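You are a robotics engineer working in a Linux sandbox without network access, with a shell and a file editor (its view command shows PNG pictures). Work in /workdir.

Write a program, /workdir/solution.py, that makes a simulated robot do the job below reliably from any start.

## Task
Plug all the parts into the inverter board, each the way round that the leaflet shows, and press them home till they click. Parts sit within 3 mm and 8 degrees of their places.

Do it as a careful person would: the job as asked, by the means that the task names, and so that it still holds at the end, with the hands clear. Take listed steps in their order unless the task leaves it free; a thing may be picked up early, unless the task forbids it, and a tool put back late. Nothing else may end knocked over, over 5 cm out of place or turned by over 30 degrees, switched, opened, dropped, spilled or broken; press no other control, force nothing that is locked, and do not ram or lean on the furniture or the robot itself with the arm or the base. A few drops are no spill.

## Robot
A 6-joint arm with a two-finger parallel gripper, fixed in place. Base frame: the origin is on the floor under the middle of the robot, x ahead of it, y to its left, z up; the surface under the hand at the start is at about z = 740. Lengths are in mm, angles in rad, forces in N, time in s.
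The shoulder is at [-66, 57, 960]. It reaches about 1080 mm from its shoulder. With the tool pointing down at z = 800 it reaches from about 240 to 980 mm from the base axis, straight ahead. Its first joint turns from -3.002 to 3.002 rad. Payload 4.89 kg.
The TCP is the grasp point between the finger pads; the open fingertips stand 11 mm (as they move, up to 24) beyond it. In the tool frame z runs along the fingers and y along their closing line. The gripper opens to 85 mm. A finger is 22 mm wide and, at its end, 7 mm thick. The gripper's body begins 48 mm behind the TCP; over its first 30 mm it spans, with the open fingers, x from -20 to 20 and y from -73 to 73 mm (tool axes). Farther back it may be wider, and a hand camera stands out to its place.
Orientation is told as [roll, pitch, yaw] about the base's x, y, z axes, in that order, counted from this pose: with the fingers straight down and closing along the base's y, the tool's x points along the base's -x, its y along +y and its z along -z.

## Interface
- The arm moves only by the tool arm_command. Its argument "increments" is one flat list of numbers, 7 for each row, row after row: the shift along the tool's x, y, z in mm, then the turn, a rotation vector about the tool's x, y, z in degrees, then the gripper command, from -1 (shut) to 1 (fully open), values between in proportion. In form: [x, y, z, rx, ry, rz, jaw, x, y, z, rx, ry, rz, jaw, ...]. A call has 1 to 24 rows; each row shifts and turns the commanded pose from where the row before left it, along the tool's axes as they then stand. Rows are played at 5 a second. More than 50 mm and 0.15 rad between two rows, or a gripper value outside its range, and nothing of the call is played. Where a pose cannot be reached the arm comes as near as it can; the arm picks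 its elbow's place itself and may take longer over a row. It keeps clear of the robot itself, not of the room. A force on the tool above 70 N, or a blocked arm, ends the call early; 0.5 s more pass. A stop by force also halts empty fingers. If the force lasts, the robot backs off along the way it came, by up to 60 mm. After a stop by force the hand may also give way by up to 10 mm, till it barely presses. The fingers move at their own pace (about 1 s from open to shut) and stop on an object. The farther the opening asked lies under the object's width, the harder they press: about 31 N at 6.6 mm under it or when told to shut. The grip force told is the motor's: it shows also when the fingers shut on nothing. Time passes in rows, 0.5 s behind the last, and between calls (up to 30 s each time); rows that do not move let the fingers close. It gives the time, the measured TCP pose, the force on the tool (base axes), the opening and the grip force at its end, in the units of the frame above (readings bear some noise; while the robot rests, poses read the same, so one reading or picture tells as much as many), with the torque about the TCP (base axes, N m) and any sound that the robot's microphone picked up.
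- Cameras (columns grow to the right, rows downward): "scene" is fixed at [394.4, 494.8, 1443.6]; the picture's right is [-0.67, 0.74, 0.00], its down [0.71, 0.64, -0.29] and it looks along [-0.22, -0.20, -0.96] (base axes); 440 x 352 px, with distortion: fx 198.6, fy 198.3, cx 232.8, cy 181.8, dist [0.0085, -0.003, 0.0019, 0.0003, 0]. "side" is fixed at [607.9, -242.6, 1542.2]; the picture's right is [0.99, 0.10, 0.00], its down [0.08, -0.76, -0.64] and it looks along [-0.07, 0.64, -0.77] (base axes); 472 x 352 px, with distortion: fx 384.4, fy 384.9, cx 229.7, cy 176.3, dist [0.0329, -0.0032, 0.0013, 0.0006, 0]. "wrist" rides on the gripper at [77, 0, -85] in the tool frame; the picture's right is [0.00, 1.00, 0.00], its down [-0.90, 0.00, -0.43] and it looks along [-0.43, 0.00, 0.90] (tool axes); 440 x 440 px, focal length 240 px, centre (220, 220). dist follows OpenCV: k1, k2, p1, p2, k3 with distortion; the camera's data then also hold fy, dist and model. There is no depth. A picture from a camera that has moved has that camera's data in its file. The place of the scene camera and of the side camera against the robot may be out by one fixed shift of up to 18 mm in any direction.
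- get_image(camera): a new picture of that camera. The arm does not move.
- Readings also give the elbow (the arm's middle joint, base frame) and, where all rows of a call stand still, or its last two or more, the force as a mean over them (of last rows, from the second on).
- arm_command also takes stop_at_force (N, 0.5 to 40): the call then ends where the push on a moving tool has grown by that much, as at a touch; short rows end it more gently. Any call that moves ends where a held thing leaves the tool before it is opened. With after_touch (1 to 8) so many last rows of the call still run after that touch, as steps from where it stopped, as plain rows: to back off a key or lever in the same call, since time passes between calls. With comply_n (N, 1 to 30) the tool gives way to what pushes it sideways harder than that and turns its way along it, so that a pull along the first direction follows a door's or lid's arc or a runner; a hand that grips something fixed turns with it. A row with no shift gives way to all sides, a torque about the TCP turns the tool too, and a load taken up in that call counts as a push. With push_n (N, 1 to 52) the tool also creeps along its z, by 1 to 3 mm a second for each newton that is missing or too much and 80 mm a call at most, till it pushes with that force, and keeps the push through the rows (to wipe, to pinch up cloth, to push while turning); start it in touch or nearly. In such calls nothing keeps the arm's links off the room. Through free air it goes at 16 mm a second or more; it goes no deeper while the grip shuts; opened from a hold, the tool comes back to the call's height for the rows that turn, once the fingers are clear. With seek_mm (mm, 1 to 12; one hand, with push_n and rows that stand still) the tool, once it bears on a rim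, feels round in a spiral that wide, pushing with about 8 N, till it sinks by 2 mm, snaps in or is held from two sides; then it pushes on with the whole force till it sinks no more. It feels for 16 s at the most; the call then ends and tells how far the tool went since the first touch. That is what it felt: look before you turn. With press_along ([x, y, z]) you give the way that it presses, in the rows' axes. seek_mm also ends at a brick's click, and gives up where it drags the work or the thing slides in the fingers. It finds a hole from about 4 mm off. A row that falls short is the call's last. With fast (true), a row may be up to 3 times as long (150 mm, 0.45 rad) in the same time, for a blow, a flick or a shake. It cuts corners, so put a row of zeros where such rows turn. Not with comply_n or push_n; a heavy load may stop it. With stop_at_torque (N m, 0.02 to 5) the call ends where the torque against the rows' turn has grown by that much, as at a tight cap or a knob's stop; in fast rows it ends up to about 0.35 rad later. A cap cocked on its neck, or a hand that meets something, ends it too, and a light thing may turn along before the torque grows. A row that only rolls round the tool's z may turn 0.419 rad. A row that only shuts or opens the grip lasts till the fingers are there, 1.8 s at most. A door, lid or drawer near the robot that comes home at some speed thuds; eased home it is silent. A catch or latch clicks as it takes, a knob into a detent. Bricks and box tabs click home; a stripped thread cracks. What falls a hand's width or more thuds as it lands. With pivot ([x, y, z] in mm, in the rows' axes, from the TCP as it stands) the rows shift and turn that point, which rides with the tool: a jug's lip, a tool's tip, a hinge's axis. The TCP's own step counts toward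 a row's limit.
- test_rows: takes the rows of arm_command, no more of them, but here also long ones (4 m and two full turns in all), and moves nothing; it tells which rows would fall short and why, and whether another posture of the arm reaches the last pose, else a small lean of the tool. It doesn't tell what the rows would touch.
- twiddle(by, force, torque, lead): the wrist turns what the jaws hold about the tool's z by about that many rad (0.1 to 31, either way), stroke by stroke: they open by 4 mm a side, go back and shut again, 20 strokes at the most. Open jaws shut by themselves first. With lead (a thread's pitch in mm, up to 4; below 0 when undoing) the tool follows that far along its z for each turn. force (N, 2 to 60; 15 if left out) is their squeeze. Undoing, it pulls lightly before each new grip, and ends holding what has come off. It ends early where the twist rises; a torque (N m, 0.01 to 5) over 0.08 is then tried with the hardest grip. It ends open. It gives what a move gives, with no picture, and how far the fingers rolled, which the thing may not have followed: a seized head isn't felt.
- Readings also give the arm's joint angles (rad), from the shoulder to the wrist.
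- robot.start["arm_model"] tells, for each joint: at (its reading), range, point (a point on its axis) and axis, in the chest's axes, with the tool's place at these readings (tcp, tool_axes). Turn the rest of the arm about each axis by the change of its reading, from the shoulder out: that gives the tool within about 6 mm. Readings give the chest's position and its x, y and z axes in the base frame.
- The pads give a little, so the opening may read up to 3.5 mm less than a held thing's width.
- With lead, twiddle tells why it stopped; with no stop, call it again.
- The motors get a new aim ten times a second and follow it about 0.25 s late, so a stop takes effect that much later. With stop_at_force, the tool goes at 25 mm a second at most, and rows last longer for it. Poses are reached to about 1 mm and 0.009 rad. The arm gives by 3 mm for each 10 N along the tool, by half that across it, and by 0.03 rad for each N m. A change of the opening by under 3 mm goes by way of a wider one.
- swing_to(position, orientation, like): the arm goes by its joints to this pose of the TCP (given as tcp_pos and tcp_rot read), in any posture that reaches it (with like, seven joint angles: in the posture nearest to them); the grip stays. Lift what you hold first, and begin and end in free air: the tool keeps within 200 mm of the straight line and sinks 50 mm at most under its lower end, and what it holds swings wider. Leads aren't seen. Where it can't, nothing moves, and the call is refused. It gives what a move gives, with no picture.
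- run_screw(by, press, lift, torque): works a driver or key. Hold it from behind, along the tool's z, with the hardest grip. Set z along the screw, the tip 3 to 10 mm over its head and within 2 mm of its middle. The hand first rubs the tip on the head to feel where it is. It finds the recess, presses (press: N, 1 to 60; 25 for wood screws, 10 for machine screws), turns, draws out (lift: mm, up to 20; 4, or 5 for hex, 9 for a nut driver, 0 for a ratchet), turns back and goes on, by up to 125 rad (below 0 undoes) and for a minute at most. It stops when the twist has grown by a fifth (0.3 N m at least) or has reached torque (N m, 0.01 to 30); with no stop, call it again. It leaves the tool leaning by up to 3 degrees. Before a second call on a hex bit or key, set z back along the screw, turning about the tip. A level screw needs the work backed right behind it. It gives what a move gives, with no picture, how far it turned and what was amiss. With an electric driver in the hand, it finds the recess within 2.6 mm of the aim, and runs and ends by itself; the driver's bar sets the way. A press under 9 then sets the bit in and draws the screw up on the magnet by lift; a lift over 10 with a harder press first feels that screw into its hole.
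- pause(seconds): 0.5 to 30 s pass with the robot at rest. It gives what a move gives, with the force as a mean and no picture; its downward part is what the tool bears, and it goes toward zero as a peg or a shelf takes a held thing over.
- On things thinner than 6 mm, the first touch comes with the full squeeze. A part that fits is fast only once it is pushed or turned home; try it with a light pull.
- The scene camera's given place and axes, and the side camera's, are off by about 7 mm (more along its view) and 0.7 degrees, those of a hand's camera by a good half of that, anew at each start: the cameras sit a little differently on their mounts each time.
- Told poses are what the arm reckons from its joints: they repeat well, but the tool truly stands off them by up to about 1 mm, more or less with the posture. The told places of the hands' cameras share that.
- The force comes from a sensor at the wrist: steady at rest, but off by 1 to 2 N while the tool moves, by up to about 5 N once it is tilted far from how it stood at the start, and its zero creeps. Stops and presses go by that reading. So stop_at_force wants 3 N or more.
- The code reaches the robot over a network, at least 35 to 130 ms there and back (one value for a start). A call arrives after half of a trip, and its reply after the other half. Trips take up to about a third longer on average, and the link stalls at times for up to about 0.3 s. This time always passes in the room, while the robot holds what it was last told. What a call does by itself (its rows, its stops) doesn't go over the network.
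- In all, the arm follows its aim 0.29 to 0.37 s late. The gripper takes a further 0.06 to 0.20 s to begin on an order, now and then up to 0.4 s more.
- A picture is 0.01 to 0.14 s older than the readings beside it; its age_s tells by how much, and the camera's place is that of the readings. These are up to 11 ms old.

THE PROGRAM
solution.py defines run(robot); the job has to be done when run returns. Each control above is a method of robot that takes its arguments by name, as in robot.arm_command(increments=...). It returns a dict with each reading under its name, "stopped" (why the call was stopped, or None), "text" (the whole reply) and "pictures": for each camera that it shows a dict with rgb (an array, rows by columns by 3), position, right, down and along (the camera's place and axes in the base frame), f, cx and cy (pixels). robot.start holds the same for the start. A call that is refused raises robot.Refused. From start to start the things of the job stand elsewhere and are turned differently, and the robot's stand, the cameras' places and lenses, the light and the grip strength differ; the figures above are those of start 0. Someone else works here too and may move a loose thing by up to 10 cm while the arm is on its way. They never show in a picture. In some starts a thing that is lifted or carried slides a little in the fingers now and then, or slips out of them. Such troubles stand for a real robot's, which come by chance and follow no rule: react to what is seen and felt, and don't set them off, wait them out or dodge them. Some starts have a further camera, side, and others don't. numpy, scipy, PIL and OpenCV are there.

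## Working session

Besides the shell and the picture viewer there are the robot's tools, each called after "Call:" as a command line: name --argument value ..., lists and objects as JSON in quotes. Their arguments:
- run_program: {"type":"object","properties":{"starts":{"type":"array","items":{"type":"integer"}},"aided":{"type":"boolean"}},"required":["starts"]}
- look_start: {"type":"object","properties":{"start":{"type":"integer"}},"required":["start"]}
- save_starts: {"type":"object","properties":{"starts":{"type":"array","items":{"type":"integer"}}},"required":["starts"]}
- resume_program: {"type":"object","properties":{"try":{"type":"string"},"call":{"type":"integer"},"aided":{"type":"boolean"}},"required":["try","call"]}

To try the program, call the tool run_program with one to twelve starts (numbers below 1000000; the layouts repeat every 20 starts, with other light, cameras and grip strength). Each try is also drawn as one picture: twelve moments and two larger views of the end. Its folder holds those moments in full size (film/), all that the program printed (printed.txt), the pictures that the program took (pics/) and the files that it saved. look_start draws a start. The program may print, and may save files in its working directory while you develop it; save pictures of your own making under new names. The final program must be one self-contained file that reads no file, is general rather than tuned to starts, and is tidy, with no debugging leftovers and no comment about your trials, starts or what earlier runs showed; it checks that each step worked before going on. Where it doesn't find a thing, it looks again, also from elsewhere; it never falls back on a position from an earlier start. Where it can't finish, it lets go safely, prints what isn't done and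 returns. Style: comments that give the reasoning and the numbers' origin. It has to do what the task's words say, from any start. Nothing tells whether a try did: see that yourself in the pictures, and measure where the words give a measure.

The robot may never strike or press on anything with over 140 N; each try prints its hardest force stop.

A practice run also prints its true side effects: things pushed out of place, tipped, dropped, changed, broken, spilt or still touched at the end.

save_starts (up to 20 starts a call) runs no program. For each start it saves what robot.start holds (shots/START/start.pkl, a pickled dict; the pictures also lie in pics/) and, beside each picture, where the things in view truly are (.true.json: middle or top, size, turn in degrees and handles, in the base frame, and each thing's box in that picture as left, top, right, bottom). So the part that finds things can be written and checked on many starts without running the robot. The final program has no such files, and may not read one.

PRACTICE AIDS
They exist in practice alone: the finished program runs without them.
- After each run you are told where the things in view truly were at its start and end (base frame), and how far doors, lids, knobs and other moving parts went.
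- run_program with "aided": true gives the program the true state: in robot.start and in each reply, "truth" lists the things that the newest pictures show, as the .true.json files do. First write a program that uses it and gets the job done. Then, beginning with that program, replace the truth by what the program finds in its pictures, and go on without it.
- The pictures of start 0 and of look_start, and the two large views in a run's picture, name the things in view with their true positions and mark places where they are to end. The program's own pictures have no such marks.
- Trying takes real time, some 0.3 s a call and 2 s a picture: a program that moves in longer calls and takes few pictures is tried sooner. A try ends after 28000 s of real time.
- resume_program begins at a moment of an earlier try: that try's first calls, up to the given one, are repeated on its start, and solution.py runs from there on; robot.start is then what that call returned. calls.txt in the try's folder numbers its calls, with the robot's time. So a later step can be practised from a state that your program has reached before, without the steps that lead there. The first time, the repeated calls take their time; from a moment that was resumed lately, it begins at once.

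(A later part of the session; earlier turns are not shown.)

View /workdir/v/scene.png

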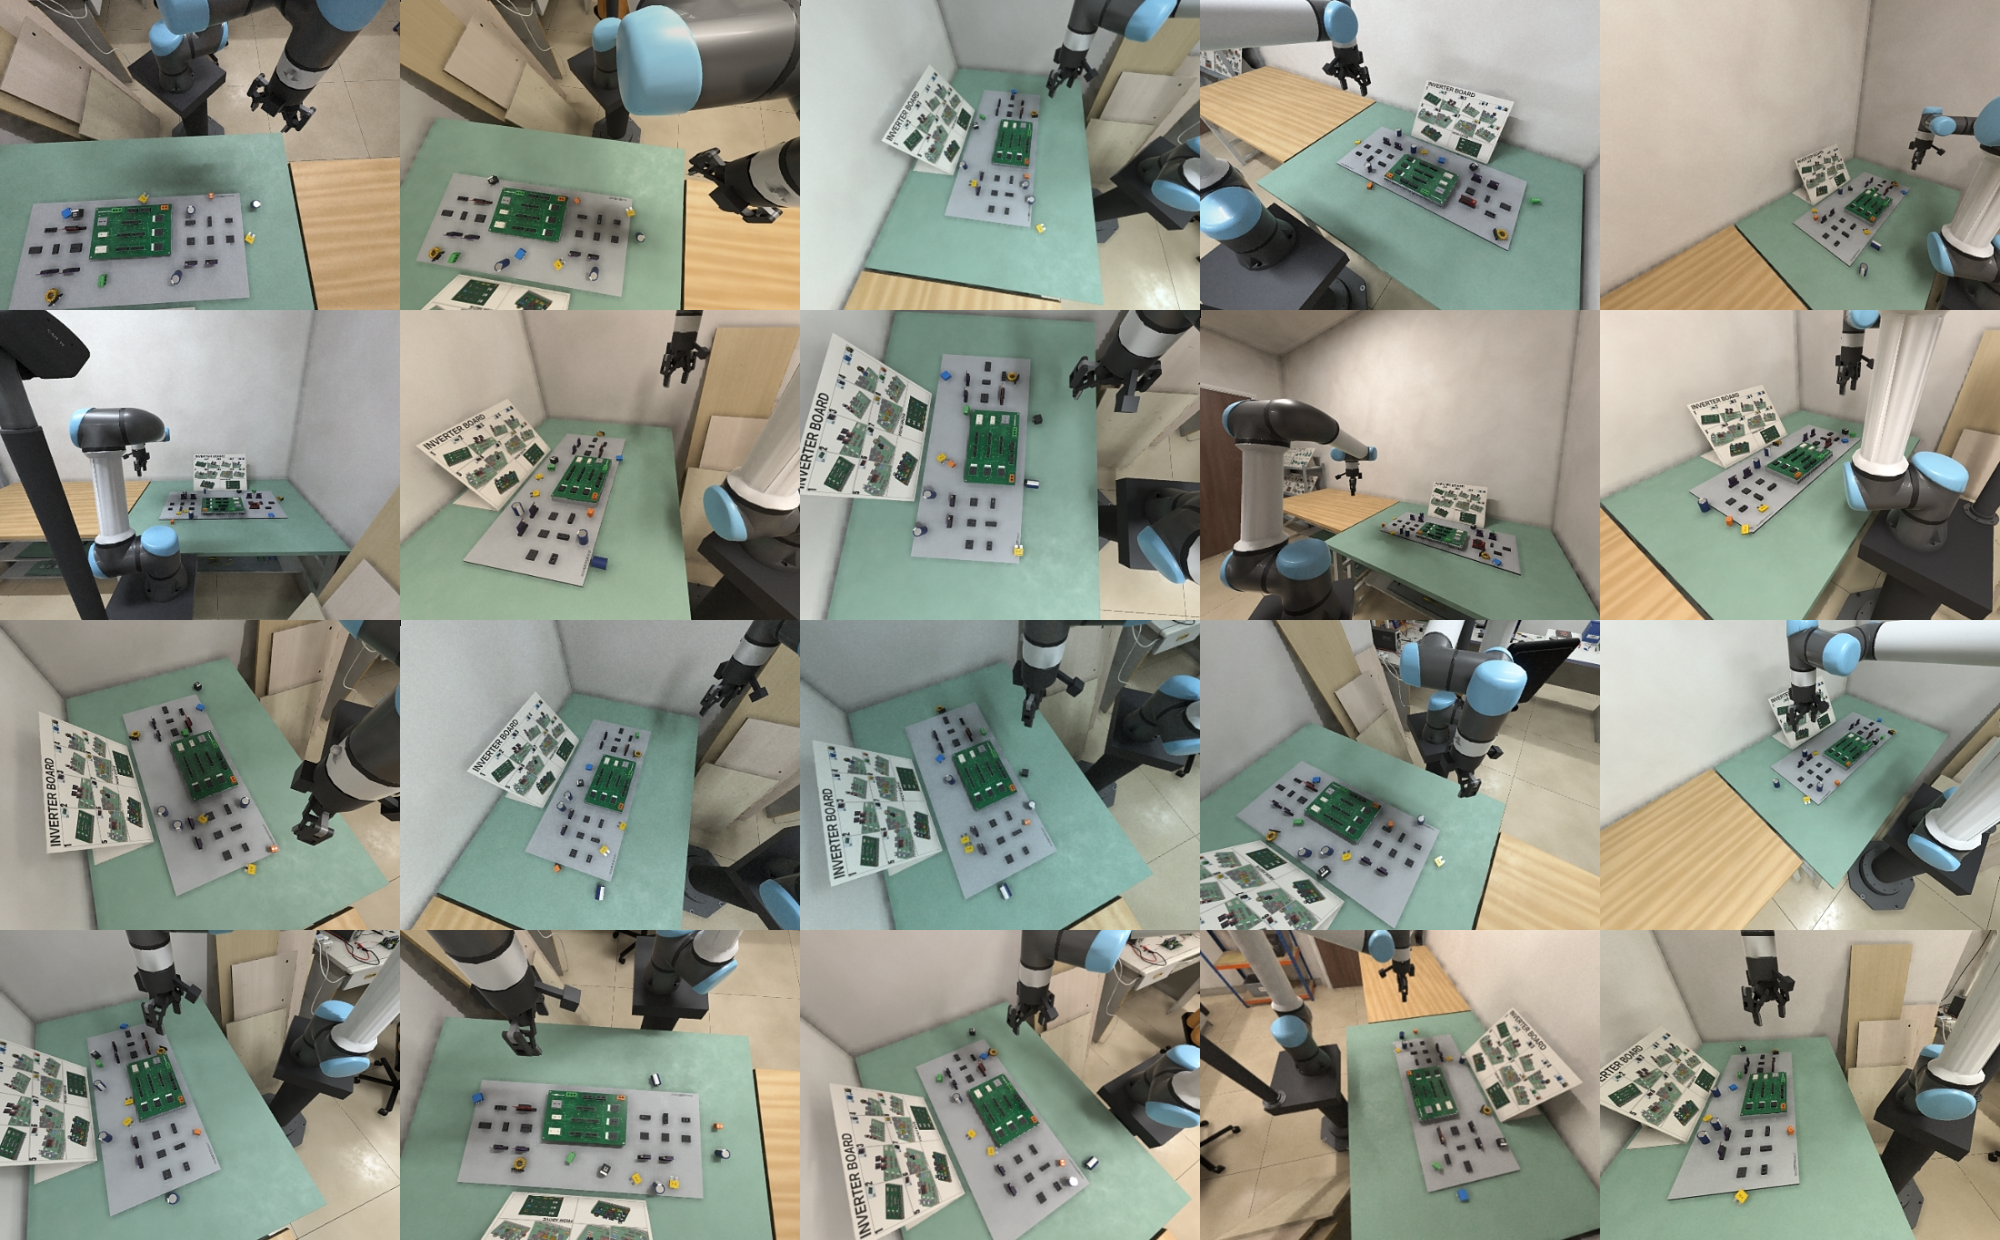

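View /workdir/v/side.png

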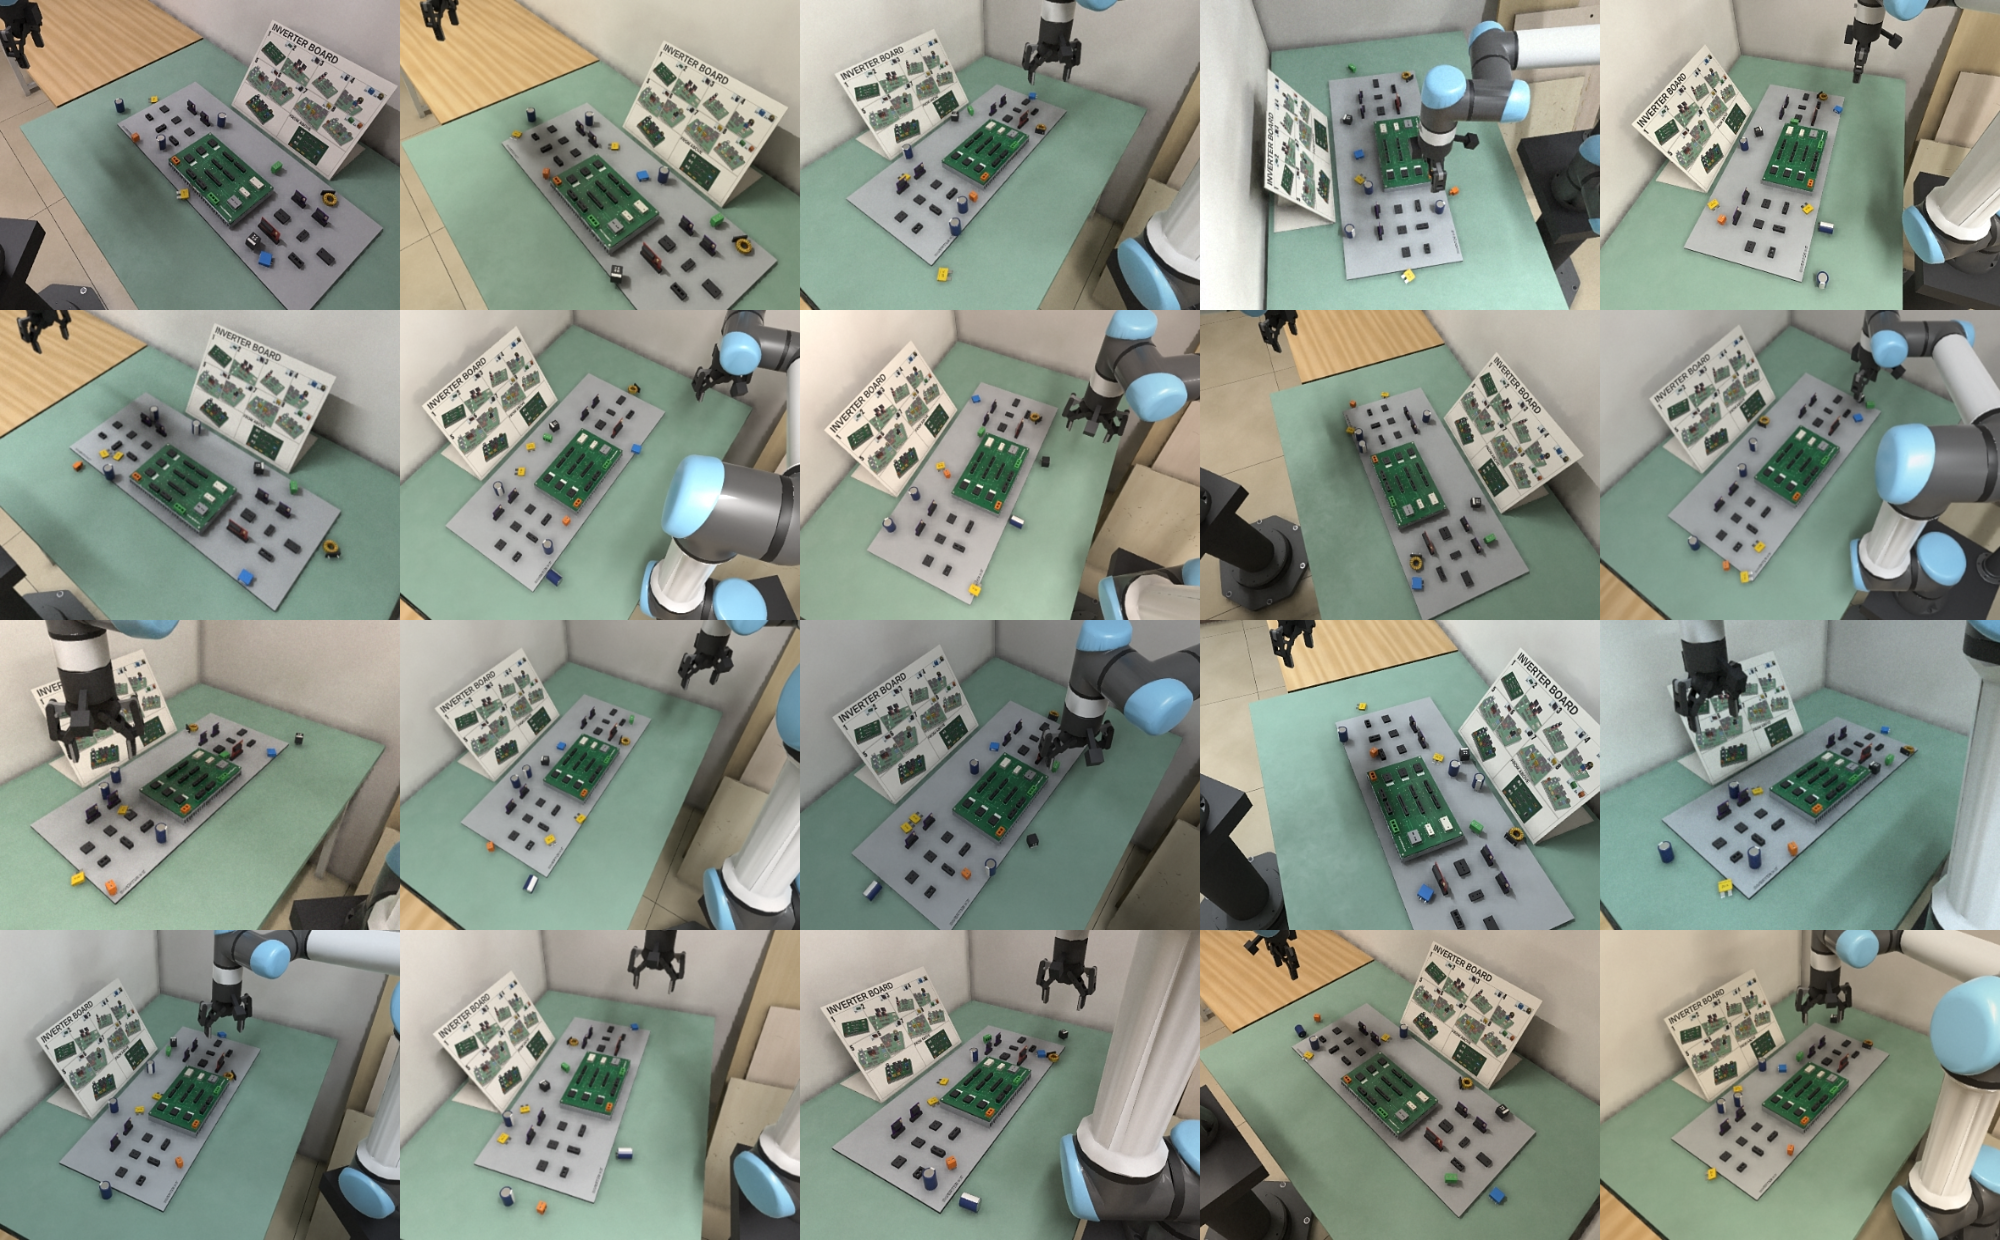

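```bash
cd /workdir; cat > base0.py <<'E'
import numpy as np, time, pickle, os
from scipy.spatial.transform import Rotation as Rot
R0=np.diag([-1.,1,-1])
def rot_of(rpy): return Rot.from_euler('xyz',rpy).as_matrix()@R0
def rpy_of(R): return Rot.from_matrix(R@R0).as_euler('xyz')
def Rz(a): return Rot.from_euler('z',a,degrees=True).as_matrix()
def Ry(a): return Rot.from_euler('y',a,degrees=True).as_matrix()
def Rx(a): return Rot.from_euler('x',a,degrees=True).as_matrix()
class A:
    def __init__(s,robot):
        s.r=robot; s.last=robot.start; s.jaw=1; s.log=[]
    def pose(s): return np.array(s.last['tcp_pos']),rot_of(s.last['tcp_rot'])
    def rows(s,p0,Ra,p,R,step=45,ang=0.14):
        rv=Rot.from_matrix(Ra.T@R).as_rotvec()
        n=max(1,int(np.ceil(max(np.linalg.norm(p-p0)/step,np.linalg.norm(rv)/ang))))
        out=[];Rc=Ra
        for i in range(n):
            out.append(list(Rc.T@(p-p0)/n)+list(np.degrees(rv/n))+[s.jaw]); Rc=Rc@Rot.from_rotvec(rv/n).as_matrix()
        return out
    def go(s,p,R=None,step=45,**k):
        p0,Ra=s.pose(); p=np.array(p,float)
        if R is None: R=Ra
        rows=s.rows(p0,Ra,p,R,step)
        for i in range(0,len(rows),24):
            t=time.time()
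            s.last=s.r.arm_command(increments=[float(x) for r in rows[i:i+24] for x in r],**k)
            if s.last['stopped']: print('stopped',s.last['stopped']);break
        return s.last
    def pic(s,tag=''):
        r=s.r.get_image(camera='wrist')
        s.log.append((tag,{k:v for k,v in r.items()},dict(s.last)))
        return r
    def save(s): pickle.dump(s.log,open('log.pkl','wb'))
CAM=np.array([77,0,-85.]); ALONG=np.array([-0.4287,0,0.9035])
def view(target,R,d):
    return np.array(target)-d*(R@ALONG)-R@CAM
E
cat base0.py > solution.py; cat >> solution.py <<'E'
def run(robot):
    a=A(robot)
    print(os.getcwd(), os.listdir('.'), os.path.exists('/workdir/base0.py'))
    B=Rz(-45); o=np.array([615.,332,0])
    W=lambda p:o+B@np.array(p,float)
    t=time.time()
    R=B@Rz(90)@R0
    r=a.go(W([0,-100,1050]),R); print(r['text'], list(r), list(r['pictures']), time.time()-t)
    t=time.time();r=a.pic('over'); print(r['text'],list(r),time.time()-t)
    # leaflet
    for u in (0,):
        R=B@Rz(90)@Ry(-25)@R0
        a.go(view(W([u,300,870]),R,330),R); a.pic('leaf')
    for z,v,dd in ((900,325,190),(810,270,190)):
      for u in (-120,0,120):
        R=B@Rz(90)@Ry(-25)@R0
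        a.go(view(W([u,v,z]),R,dd+30),R); a.pic('leaf'); print(a.last['tcp_pos'],a.last['stopped'])
    R=B@Rz(90)@Ry(25.4)@R0
    a.go(W([0,0,1000]),R)
    a.go(view(W([0,0,780]),R,220),R); a.pic('board')
    R=B@Rz(90)@R0
    for u in (-80,0,80):
      for v in (-45,35):
        a.go(view(W([u,v,780]),R,160),R); a.pic('board');print(a.last['tcp_pos'],a.last['stopped'])
    print(robot.test_rows(increments=[0,0,-100,0,0,0,1,900,0,0,0,0,0,1])['text'])
    a.save()
E
```

```text
(no output)
```

Call:
run_program --starts '[0]' --aided true

```text
start 0: the program ran to its end; ended at 30 s after 32 calls; force stops 0; side effects: none; picture: runs/003_start0/film.png
truly, at the start (base frame, mm): gate driver card middle [555.0, 555.0, 771.0], turned -45.0 degrees; gate driver card middle [505.0, 604.0, 771.0], turned -45.0 degrees; gate driver card middle [838.0, 272.0, 771.0], turned -45.0 degrees; gate driver card middle [887.0, 223.0, 771.0], turned -45.0 degrees; round capacitor middle [255.0, 595.0, 763.0], turned 130.0 degrees; round capacitor middle [428.0, 436.0, 771.0], turned -130.0 degrees; round capacitor middle [614.0, 551.0, 771.0], turned -11.0 degrees; ring choke middle [927.0, 294.0, 757.0], turned 3.0 degrees; current sensor middle [744.0, 103.0, 755.0], turned -104.0 degrees; control card middle [749.0, 169.0, 774.0], turned -45.0 degrees; black relay middle [710.0, 140.0, 765.0], turned 50.0 degrees; yellow fuse middle [515.0, 269.0, 752.0], turned 102.0 degrees; yellow fuse middle [358.0, 659.0, 744.0], turned 101.0 degrees; orange terminal block middle [341.0, 454.0, 763.0], turned -135.0 degrees; green terminal block middle [786.0, 378.0, 763.0], turned -136.0 degrees
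truly, at the end (base frame, mm): gate driver card middle [555.0, 555.0, 771.0], turned -45.0 degrees; gate driver card middle [505.0, 604.0, 771.0], turned -45.0 degrees; gate driver card middle [838.0, 272.0, 771.0], turned -45.0 degrees; gate driver card middle [887.0, 223.0, 771.0], turned -45.0 degrees; round capacitor middle [255.0, 595.0, 763.0], turned 130.0 degrees; round capacitor middle [428.0, 436.0, 771.0], turned -130.0 degrees; round capacitor middle [614.0, 551.0, 771.0], turned -11.0 degrees; ring choke middle [927.0, 294.0, 757.0], turned 3.0 degrees; current sensor middle [744.0, 103.0, 755.0], turned -104.0 degrees; control card middle [749.0, 169.0, 774.0], turned -45.0 degrees; black relay middle [710.0, 140.0, 765.0], turned 50.0 degrees; yellow fuse middle [515.0, 269.0, 752.0], turned 102.0 degrees; yellow fuse middle [358.0, 659.0, 744.0], turned 101.0 degrees; orange terminal block middle [341.0, 454.0, 763.0], turned -135.0 degrees; green terminal block middle [786.0, 378.0, 763.0], turned -136.0 degrees; inverter main board middle [615.0, 332.0, 770.0], turned -45.0 degrees
/workdir/runs/003_start0 ['.link', 'solution.py', 'printed.txt', 'pics'] True
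t: 3.0
tcp_pos: [544.6, 261.2, 1049.8]
tcp_rot: [0.0, -0.002, 0.787]
ft_force: [-0.2, 0.4, -0.2]
torque: [-0.08, -0.03, -0.02]
gripper_width: 85.1
grasp_force: 0.0
joint angles: [0.248, 0.122, 0.0, 1.681, 1.805, 1.569, -0.539]
elbow: [109.1, 20.0, 1382.0]
joints allow a turn about the tool's z of: [3.491, -2.443]
chest position: [0.0, 0.1, 959.9]
chest axes: [[1.0, -0.0001, 0.0], [0.0001, 1.0, 0.0], [0.0, 0.0, 1.0]] ['stopped', 'text', 't', 'tcp_pos', 'tcp_rot', 'ft_force', 'torque', 'gripper_width', 'grasp_force', 'joint angles', 'elbow', "joints allow a turn about the tool's z of", 'chest position', 'chest axes', 'truth', 'pictures'] [] 1.8100337982177734
taken ['stopped', 'text', 'taken', 'truth', 'pictures'] 1.109834909439087
[715.1, 602.3, 996.2] None
[799.4, 515.7, 996.2] None
[884.8, 431.5, 995.5] None
[676.4, 562.5, 905.1] None
[761.5, 477.2, 905.3] None
[844.5, 394.4, 906.1] None
[532.0, 363.3, 840.2] None
[590.4, 419.3, 839.7] None
[589.0, 305.1, 839.4] None
[645.7, 362.6, 839.9] None
[645.3, 251.0, 839.4] None
[702.5, 305.2, 840.0] None
would fall short: row 2 (row 2: the arm would meet the robot's body; short by 34.0 mm and 0.0 rad; no clear posture reaches the last pose from here; it does with the tool turned by [-0.262, 0.0, 0.0] rad about the base axes)
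```

```bash
cd /workdir; ls runs/003_start0 runs/003_start0/pics | head -60; cat runs/003_start0/calls.txt | cut -c1-200 | head -8; python3 -c "
import pickle,cv2,numpy as np
L=pickle.load(open('runs/003_start0/log.pkl','rb'))
print(L[0][1]['pictures']['wrist'].keys(), L[0][1]['truth'])
ims=[l[1]['pictures']['wrist']['rgb'][:,:,::-1] for l in L]
up=lambda im,f:cv2.resize(im,None,fx=f,fy=f,interpolation=cv2.INTER_CUBIC)
cv2.imwrite('v/a.png',up(np.vstack([np.hstack(ims[2:5]),np.hstack(ims[5:8])]),1.5))
cv2.imwrite('v/b.png',up(np.vstack([np.hstack(ims[9:15:2]),np.hstack(ims[10:15:2])]),1.5))
cv2.imwrite('v/c.png',up(np.hstack([ims[0],ims[1],ims[8]]),1.5))
"
```

```text
runs/003_start0:
calls.txt
film
film.png
log.pkl
pics
printed.txt
solution.py

runs/003_start0/pics:
000_scene.json
000_scene.png
000_side.json
000_side.png
000_wrist.json
000_wrist.png
002_wrist.json
002_wrist.png
004_wrist.json
004_wrist.png
007_wrist.json
007_wrist.png
009_wrist.json
009_wrist.png
011_wrist.json
011_wrist.png
014_wrist.json
014_wrist.png
016_wrist.json
016_wrist.png
018_wrist.json
018_wrist.png
022_wrist.json
022_wrist.png
024_wrist.json
024_wrist.png
026_wrist.json
026_wrist.png
029_wrist.json
029_wrist.png
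031_wrist.json
031_wrist.png
033_wrist.json
033_wrist.png
036_wrist.json
036_wrist.png
1 3.0 s arm_command
2 3.0 s get_image
3 4.9 s arm_command
4 4.9 s get_image
5 6.4 s arm_command
6 6.5 s get_image
7 7.7 s arm_command
8 7.8 s get_image
dict_keys(['position', 'right', 'down', 'along', 'f', 'cx', 'cy', 'age_s', 'rgb']) [{'name': 'gate driver card', 'centre': [555.0, 555.0, 771.0], 'size': [36.0, 11.0, 42.0], 'yaw': -45.0, 'tilt': 3, 'foot_top_z': [749.0, 792.0]}, {'name': 'gate driver card', 'centre': [505.0, 604.0, 771.0], 'size': [36.0, 11.0, 42.0], 'yaw': -45.0, 'tilt': 3, 'foot_top_z': [749.0, 792.0]}, {'name': 'gate driver card', 'centre': [838.0, 272.0, 771.0], 'size': [36.0, 11.0, 42.0], 'yaw': -45.0, 'tilt': 3, 'foot_top_z': [749.0, 792.0]}, {'name': 'gate driver card', 'centre': [887.0, 223.0, 771.0], 'size': [36.0, 11.0, 42.0], 'yaw': -45.0, 'tilt': 3, 'foot_top_z': [749.0, 792.0]}, {'name': 'round capacitor', 'centre': [255.0, 595.0, 763.0], 'size': [30.0, 30.0, 46.0], 'yaw': 130.0, 'tilt': 0, 'foot_top_z': [740.0, 786.0]}, {'name': 'round capacitor', 'centre': [428.0, 436.0, 771.0], 'size': [30.0, 30.0, 46.0], 'yaw': -130.0, 'tilt': 0, 'foot_top_z': [748.0, 793.0]}, {'name': 'round capacitor', 'centre': [614.0, 551.0, 771.0], 'size': [30.0, 30.0, 46.0], 'yaw': -11.0, 'tilt': 0, 'foot_top_z': [748.0, 793.0]}, {'name': 'ring choke', 'centre': [927.0, 294.0, 757.0], 'size': [38.0, 20.0, 49.0], 'yaw': 3.0, 'tilt': 93, 'foot_top_z': [746.0, 769.0]}, {'name': 'current sensor', 'centre': [744.0, 103.0, 755.0], 'size': [30.0, 14.0, 34.0], 'yaw': -104.0, 'tilt': 90, 'foot_top_z': [748.0, 762.0]}, {'name': 'control card', 'centre': [749.0, 169.0, 774.0], 'size': [60.0, 11.0, 48.0], 'yaw': -45.0, 'tilt': 3, 'foot_top_z': [749.0, 798.0]}, {'name': 'black relay', 'centre':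 [710.0, 140.0, 765.0], 'size': [29.0, 26.0, 34.0], 'yaw': 50.0, 'tilt': 0, 'foot_top_z': [748.0, 782.0]}, {'name': 'yellow fuse', 'centre': [515.0, 269.0, 752.0], 'size': [29.0, 9.0, 34.0], 'yaw': 102.0, 'tilt': 87, 'foot_top_z': [746.0, 757.0]}, {'name': 'yellow fuse', 'centre': [358.0, 659.0, 744.0], 'size': [29.0, 9.0, 34.0], 'yaw': 101.0, 'tilt': 87, 'foot_top_z': [738.0, 749.0]}, {'name': 'orange terminal block', 'centre': [341.0, 454.0, 763.0], 'size': [20.0, 17.0, 30.0], 'yaw': -135.0, 'tilt': 0, 'foot_top_z': [748.0, 777.0]}, {'name': 'green terminal block', 'centre': [786.0, 378.0, 763.0], 'size': [31.0, 17.0, 30.0], 'yaw': -136.0, 'tilt': 0, 'foot_top_z': [748.0, 777.0]}, {'name': 'inverter main board', 'centre': [615.0, 332.0, 770.0], 'size': [270.0, 170.0, 44.0], 'yaw': -45.0, 'tilt': 0, 'foot_top_z': [748.0, 792.0]}]
```

View /workdir/v/a.png

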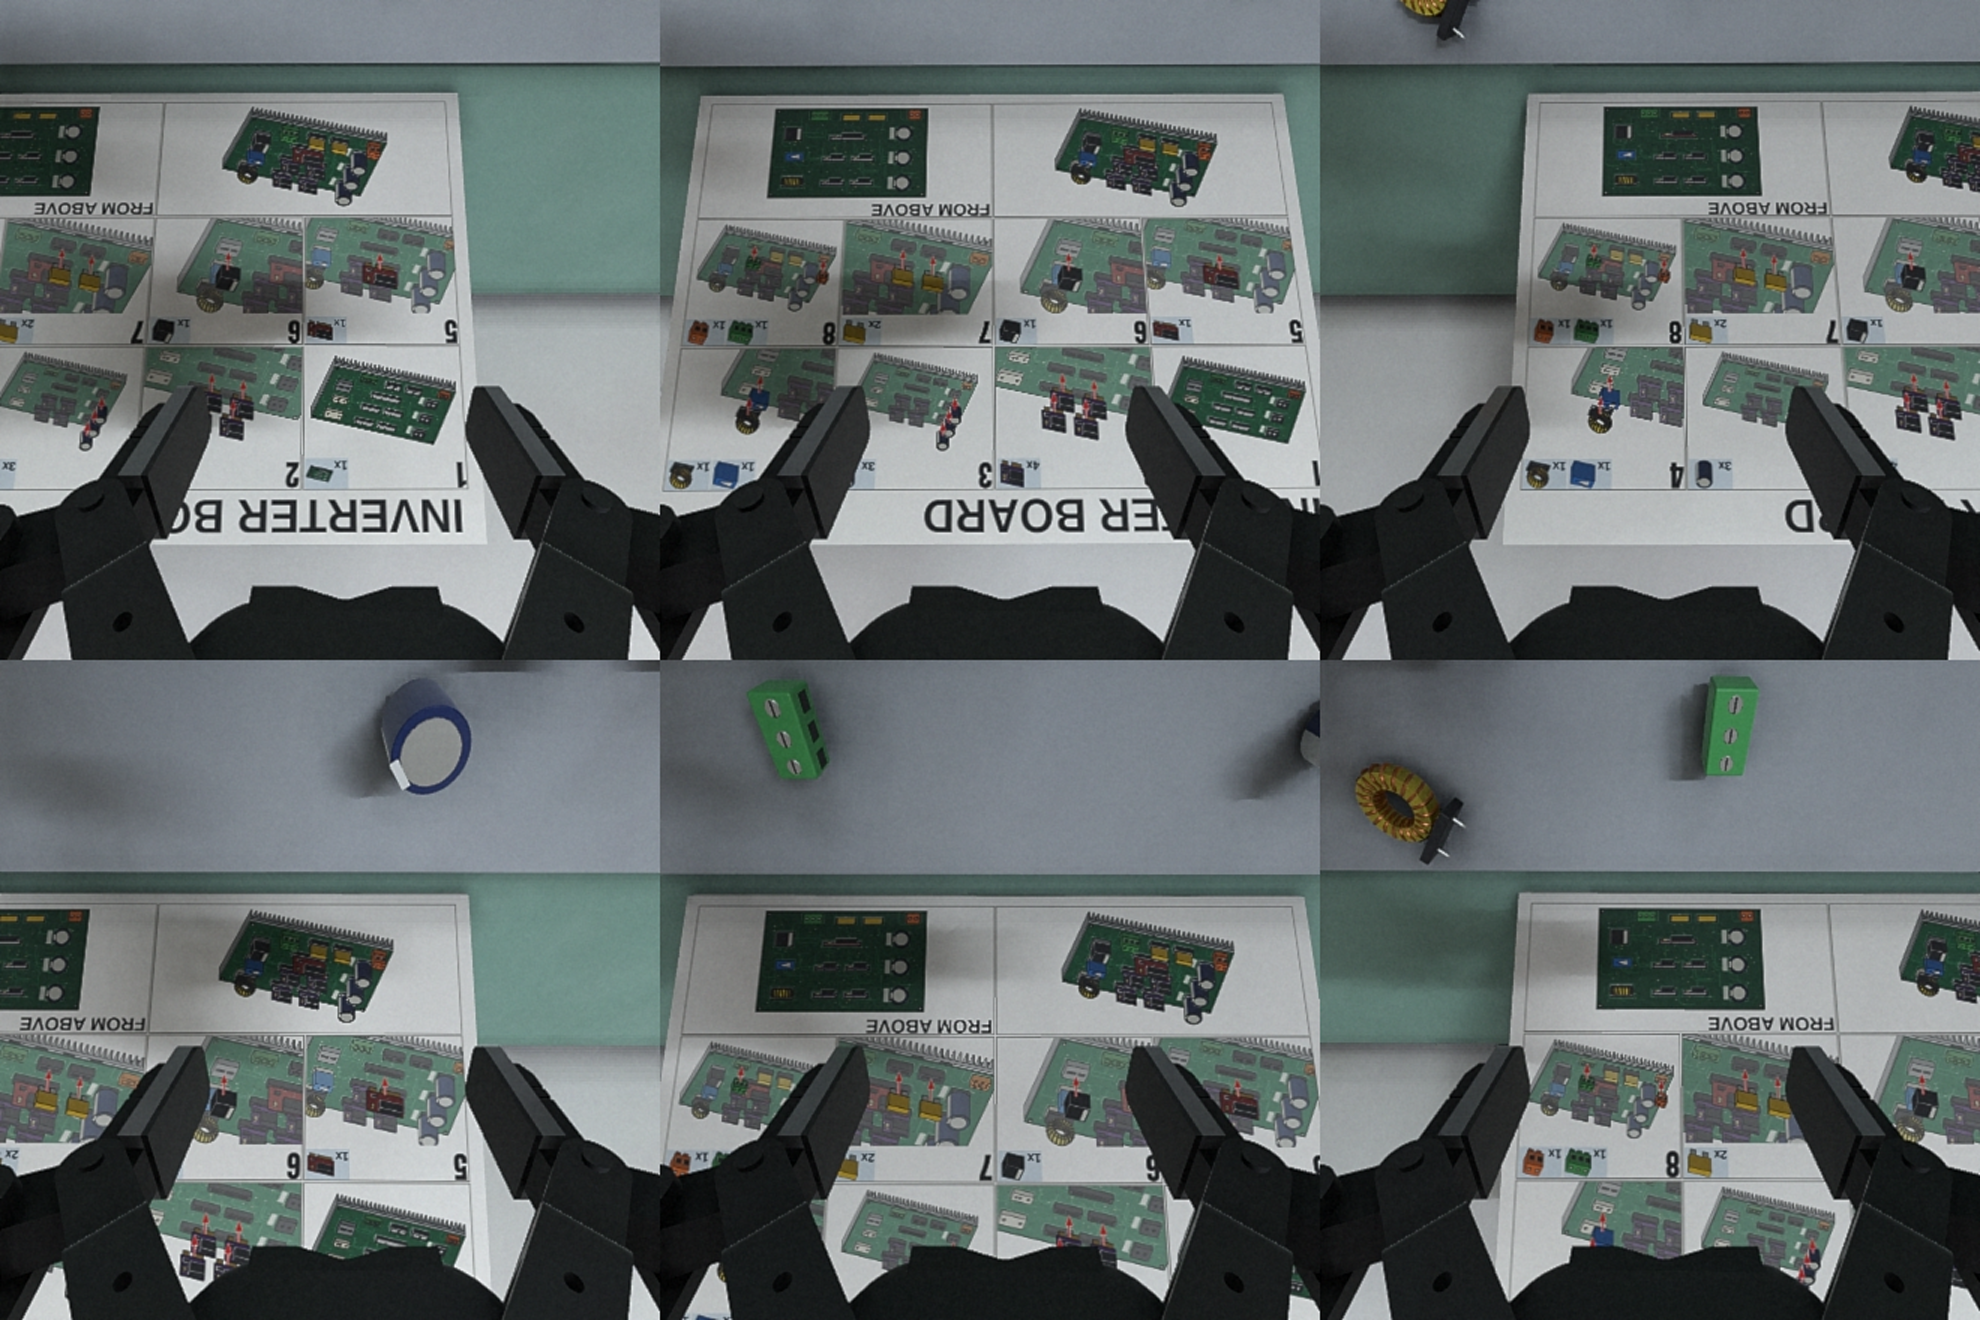

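View /workdir/v/b.png

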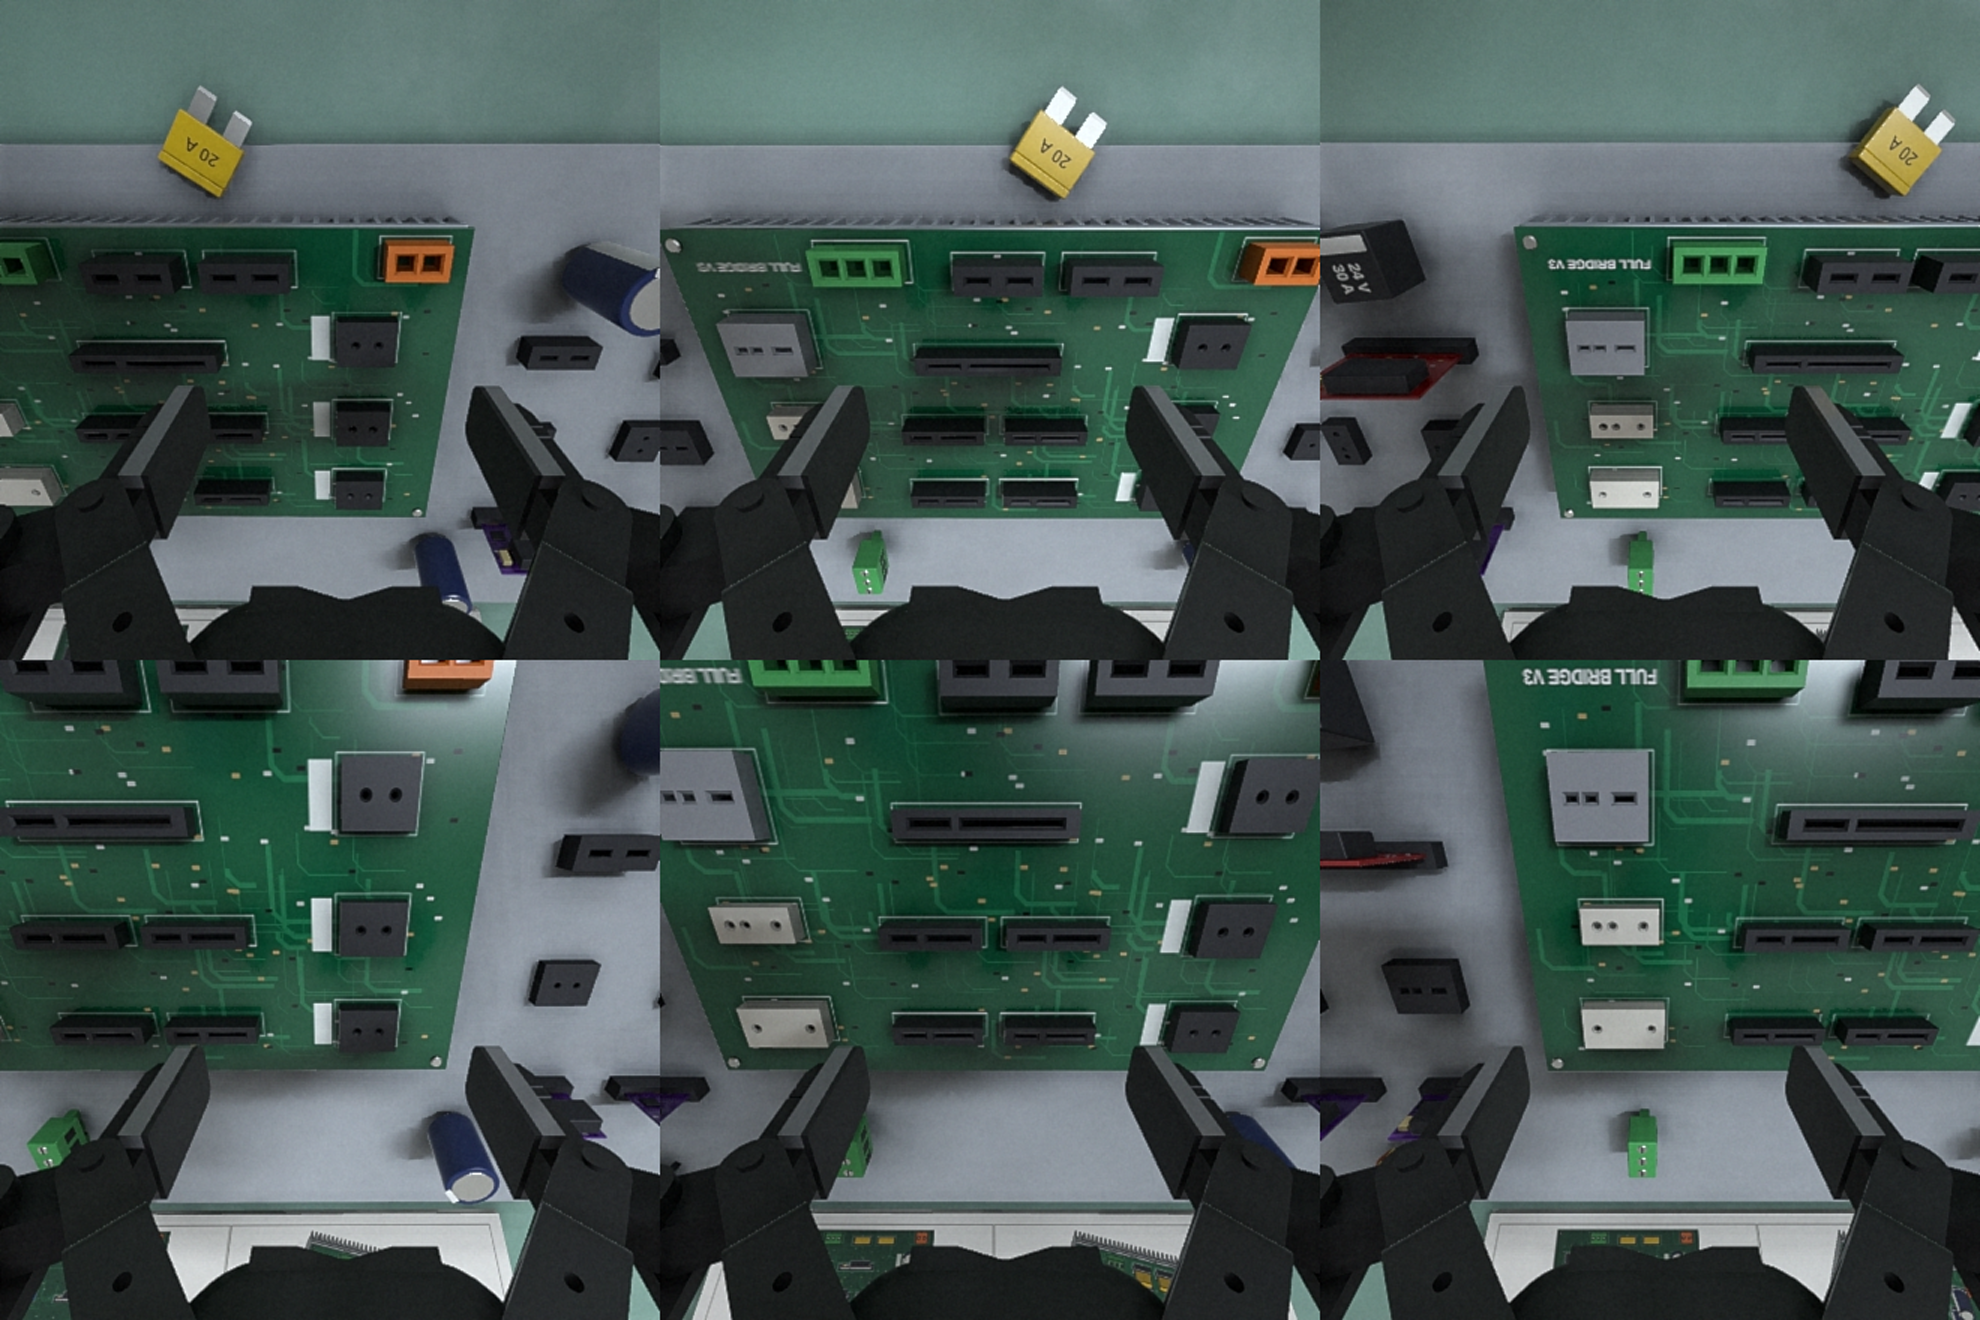

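View /workdir/v/c.png

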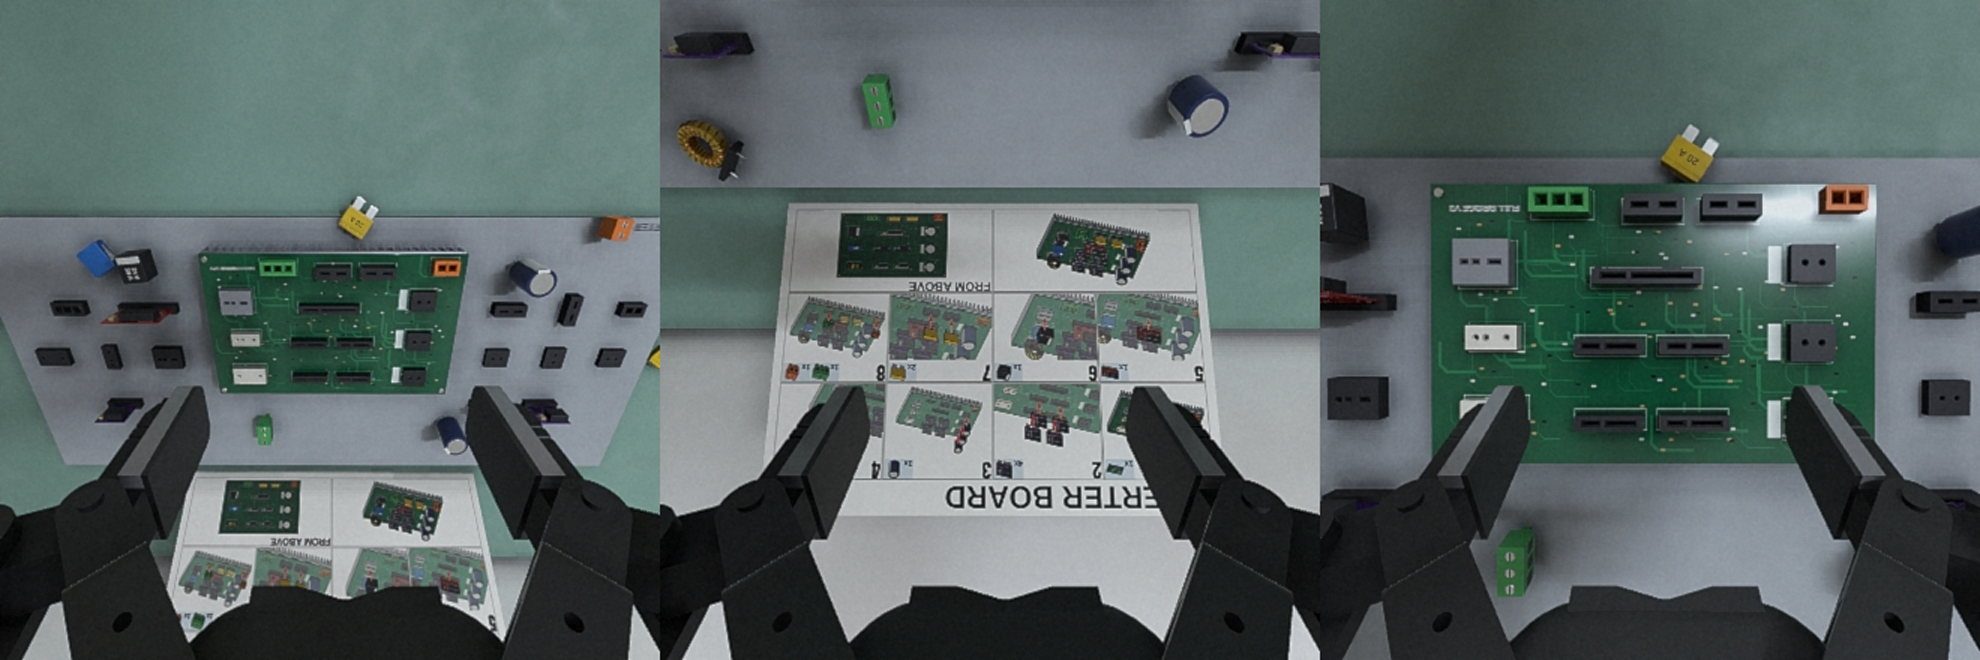

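```bash
cd /workdir; cat >> base0.py <<'E'
def ik(p,R):
    w=p-242*R[:,2]-np.array([60,0,960.])
    d=np.hypot(w[0],w[1])
    if d<140: return None
    q1=np.arctan2(w[1],w[0])-np.arcsin(134/d)
    a=np.array([-np.sin(q1),np.cos(q1),0]); r=np.array([np.cos(q1),np.sin(q1),0])
    z=R[:,2]; n=np.cross(z,a); s=np.linalg.norm(n)
    if s<0.15: return None
    n/=s
    w1=w-100*n
    x,h=w1@r,w1[2]; c=(x*x+h*h-425**2-392**2)/(2*425*392)
    if c>0.99 or c<-0.95: return None
    q3=np.arccos(c); q2=np.arctan2(x,h)-np.arctan2(392*np.sin(q3),425+392*c)
    q4=q2+q3-np.arctan2(-n[2],n@r)
    q5=np.arccos(z@a)
    q6=np.arctan2(R[:,1]@n,-R[:,0]@n)
    if abs(q6)>3.0: return None
    return np.array([q1,q2,q3,q4,q5,q6])
def frame(truth):
    c=[t for t in truth if t['name']=='control card'][0]
    B=Rz(c['yaw']); o=np.array(c['centre'])-B@[210,-20,0]; o[2]=0
    return o,B
def goq(a,p,R,up=None):
    """via joint-consistent yaw"""
    p0,Ra=a.pose(); qa=ik(p0,Ra); qb=ik(np.array(p,float),R)
    if qb is None: return False
    q6=a.last['joint angles'][6]
    if abs(qb[5]-q6)>2.0 or (up and np.linalg.norm(p-p0)>150):
        if up:
            a.go([p0[0],p0[1],max(p0[2],up)])
        pm=(np.array(p)+a.pose()[0])/2
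        if up: pm[2]=max(pm[2],up)
        az=np.degrees(np.arctan2(pm[1],pm[0]-60)-np.arcsin(134/np.hypot(pm[0]-60,pm[1]))-(qb[5]+q6)/2)
        a.go(pm,Rz(az)@R0)
        if up: a.go([p[0],p[1],max(p[2],up)],R)
    a.go(p,R); return True
E
python3 -c "
from base0 import *
print(ik(np.array([544.6, 261.2, 1049.8]),rot_of([0.0, -0.002, 0.787])))
print(ik(np.array([115.4, 445.5, 1055.4]),rot_of([0.0, -0.002, 0.])))
"
cat base0.py > solution.py; cat >> solution.py <<'E'
def run(robot):
    a=A(robot)
    o,B=frame(robot.start['truth']); T=robot.start['truth']
    W=lambda p:o+B@np.array(p,float)
    R=B@Rz(90)@R0
    a.go(W([0,-100,1050]),R); a.pic('over')
    first=abs(o[0]-615)<2 and abs(o[1]-332)<2
    if first:
      R=B@Rz(90)@Ry(-20)@R0
      for u,v,z in [(80,270,785),(-80,270,785),(-135,315,850),(-45,315,850),(45,315,850),(135,315,850),(135,355,905),(45,355,905),(-45,355,905)]:
        a.go(view(W([u,v,z]),R,175),R,stop_at_force=10); a.pic('leaf')
      a.go(W([0,0,950]),B@Rz(90)@R0)
    for yaw,tilt in [(90,0),(90,25),(0,0),(-45,10),(180,0),(225,10),(135,20),(45,20)]:
        R=B@Rz(yaw)@Ry(tilt)@R0
        p=view(W([0,0,780]),R,230)
        if goq(a,p,R): a.pic('board')
    for u in (-90,0,90):
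      for v in (-60,0,50):
        R=B@Rz(90)@Ry(15)@R0
        if goq(a,view(W([u,v,790]),R,135),R): a.pic('boardc')
    for u in (-350,-280,-210,210,280,350):
      for yaw in (90,0):
        R=B@Rz(yaw)@Ry(15)@R0
        if goq(a,view(W([u,15,755]),R,190),R,up=900): a.pic('nest')
    seen=set()
    for t in T:
        key=(t['name'],t['tilt']>45)
        if key in seen or 'main' in t['name']: continue
        if not first and (t['tilt']<45 or 'card' in t['name']): continue
        c=np.array(t['centre']); b=B.T@(c-o)
        if b[1]>130 and abs(b[0])<230 and 'green' not in t['name']: continue
        seen.add(key)
        az0=np.degrees(np.arctan2(c[1],c[0]))
        for yaw,tilt in [(-150,-15),(-105,-15),(-60,-20),(-15,-20),(0,20),(30,-20),(75,-15),(120,-15),(150,-15)]:
            R=Rz(az0-12+yaw)@Ry(tilt)@R0
            p=view(c,R,150)
            while p[2]<828: p=p-5*(R@ALONG)
            if (B.T@(p-o))[1]>190 and abs(b[0])<300: continue
            if goq(a,p,R,up=900): a.pic(t['name'])
    a.save()
E
```

```text
[ 0.24801422  0.12263693  1.68028996  1.80464335  1.5697698  -0.5389849 ]
[ 1.14499883 -0.12847196  1.91570046  1.7880546   1.57261775  1.14499807]
```

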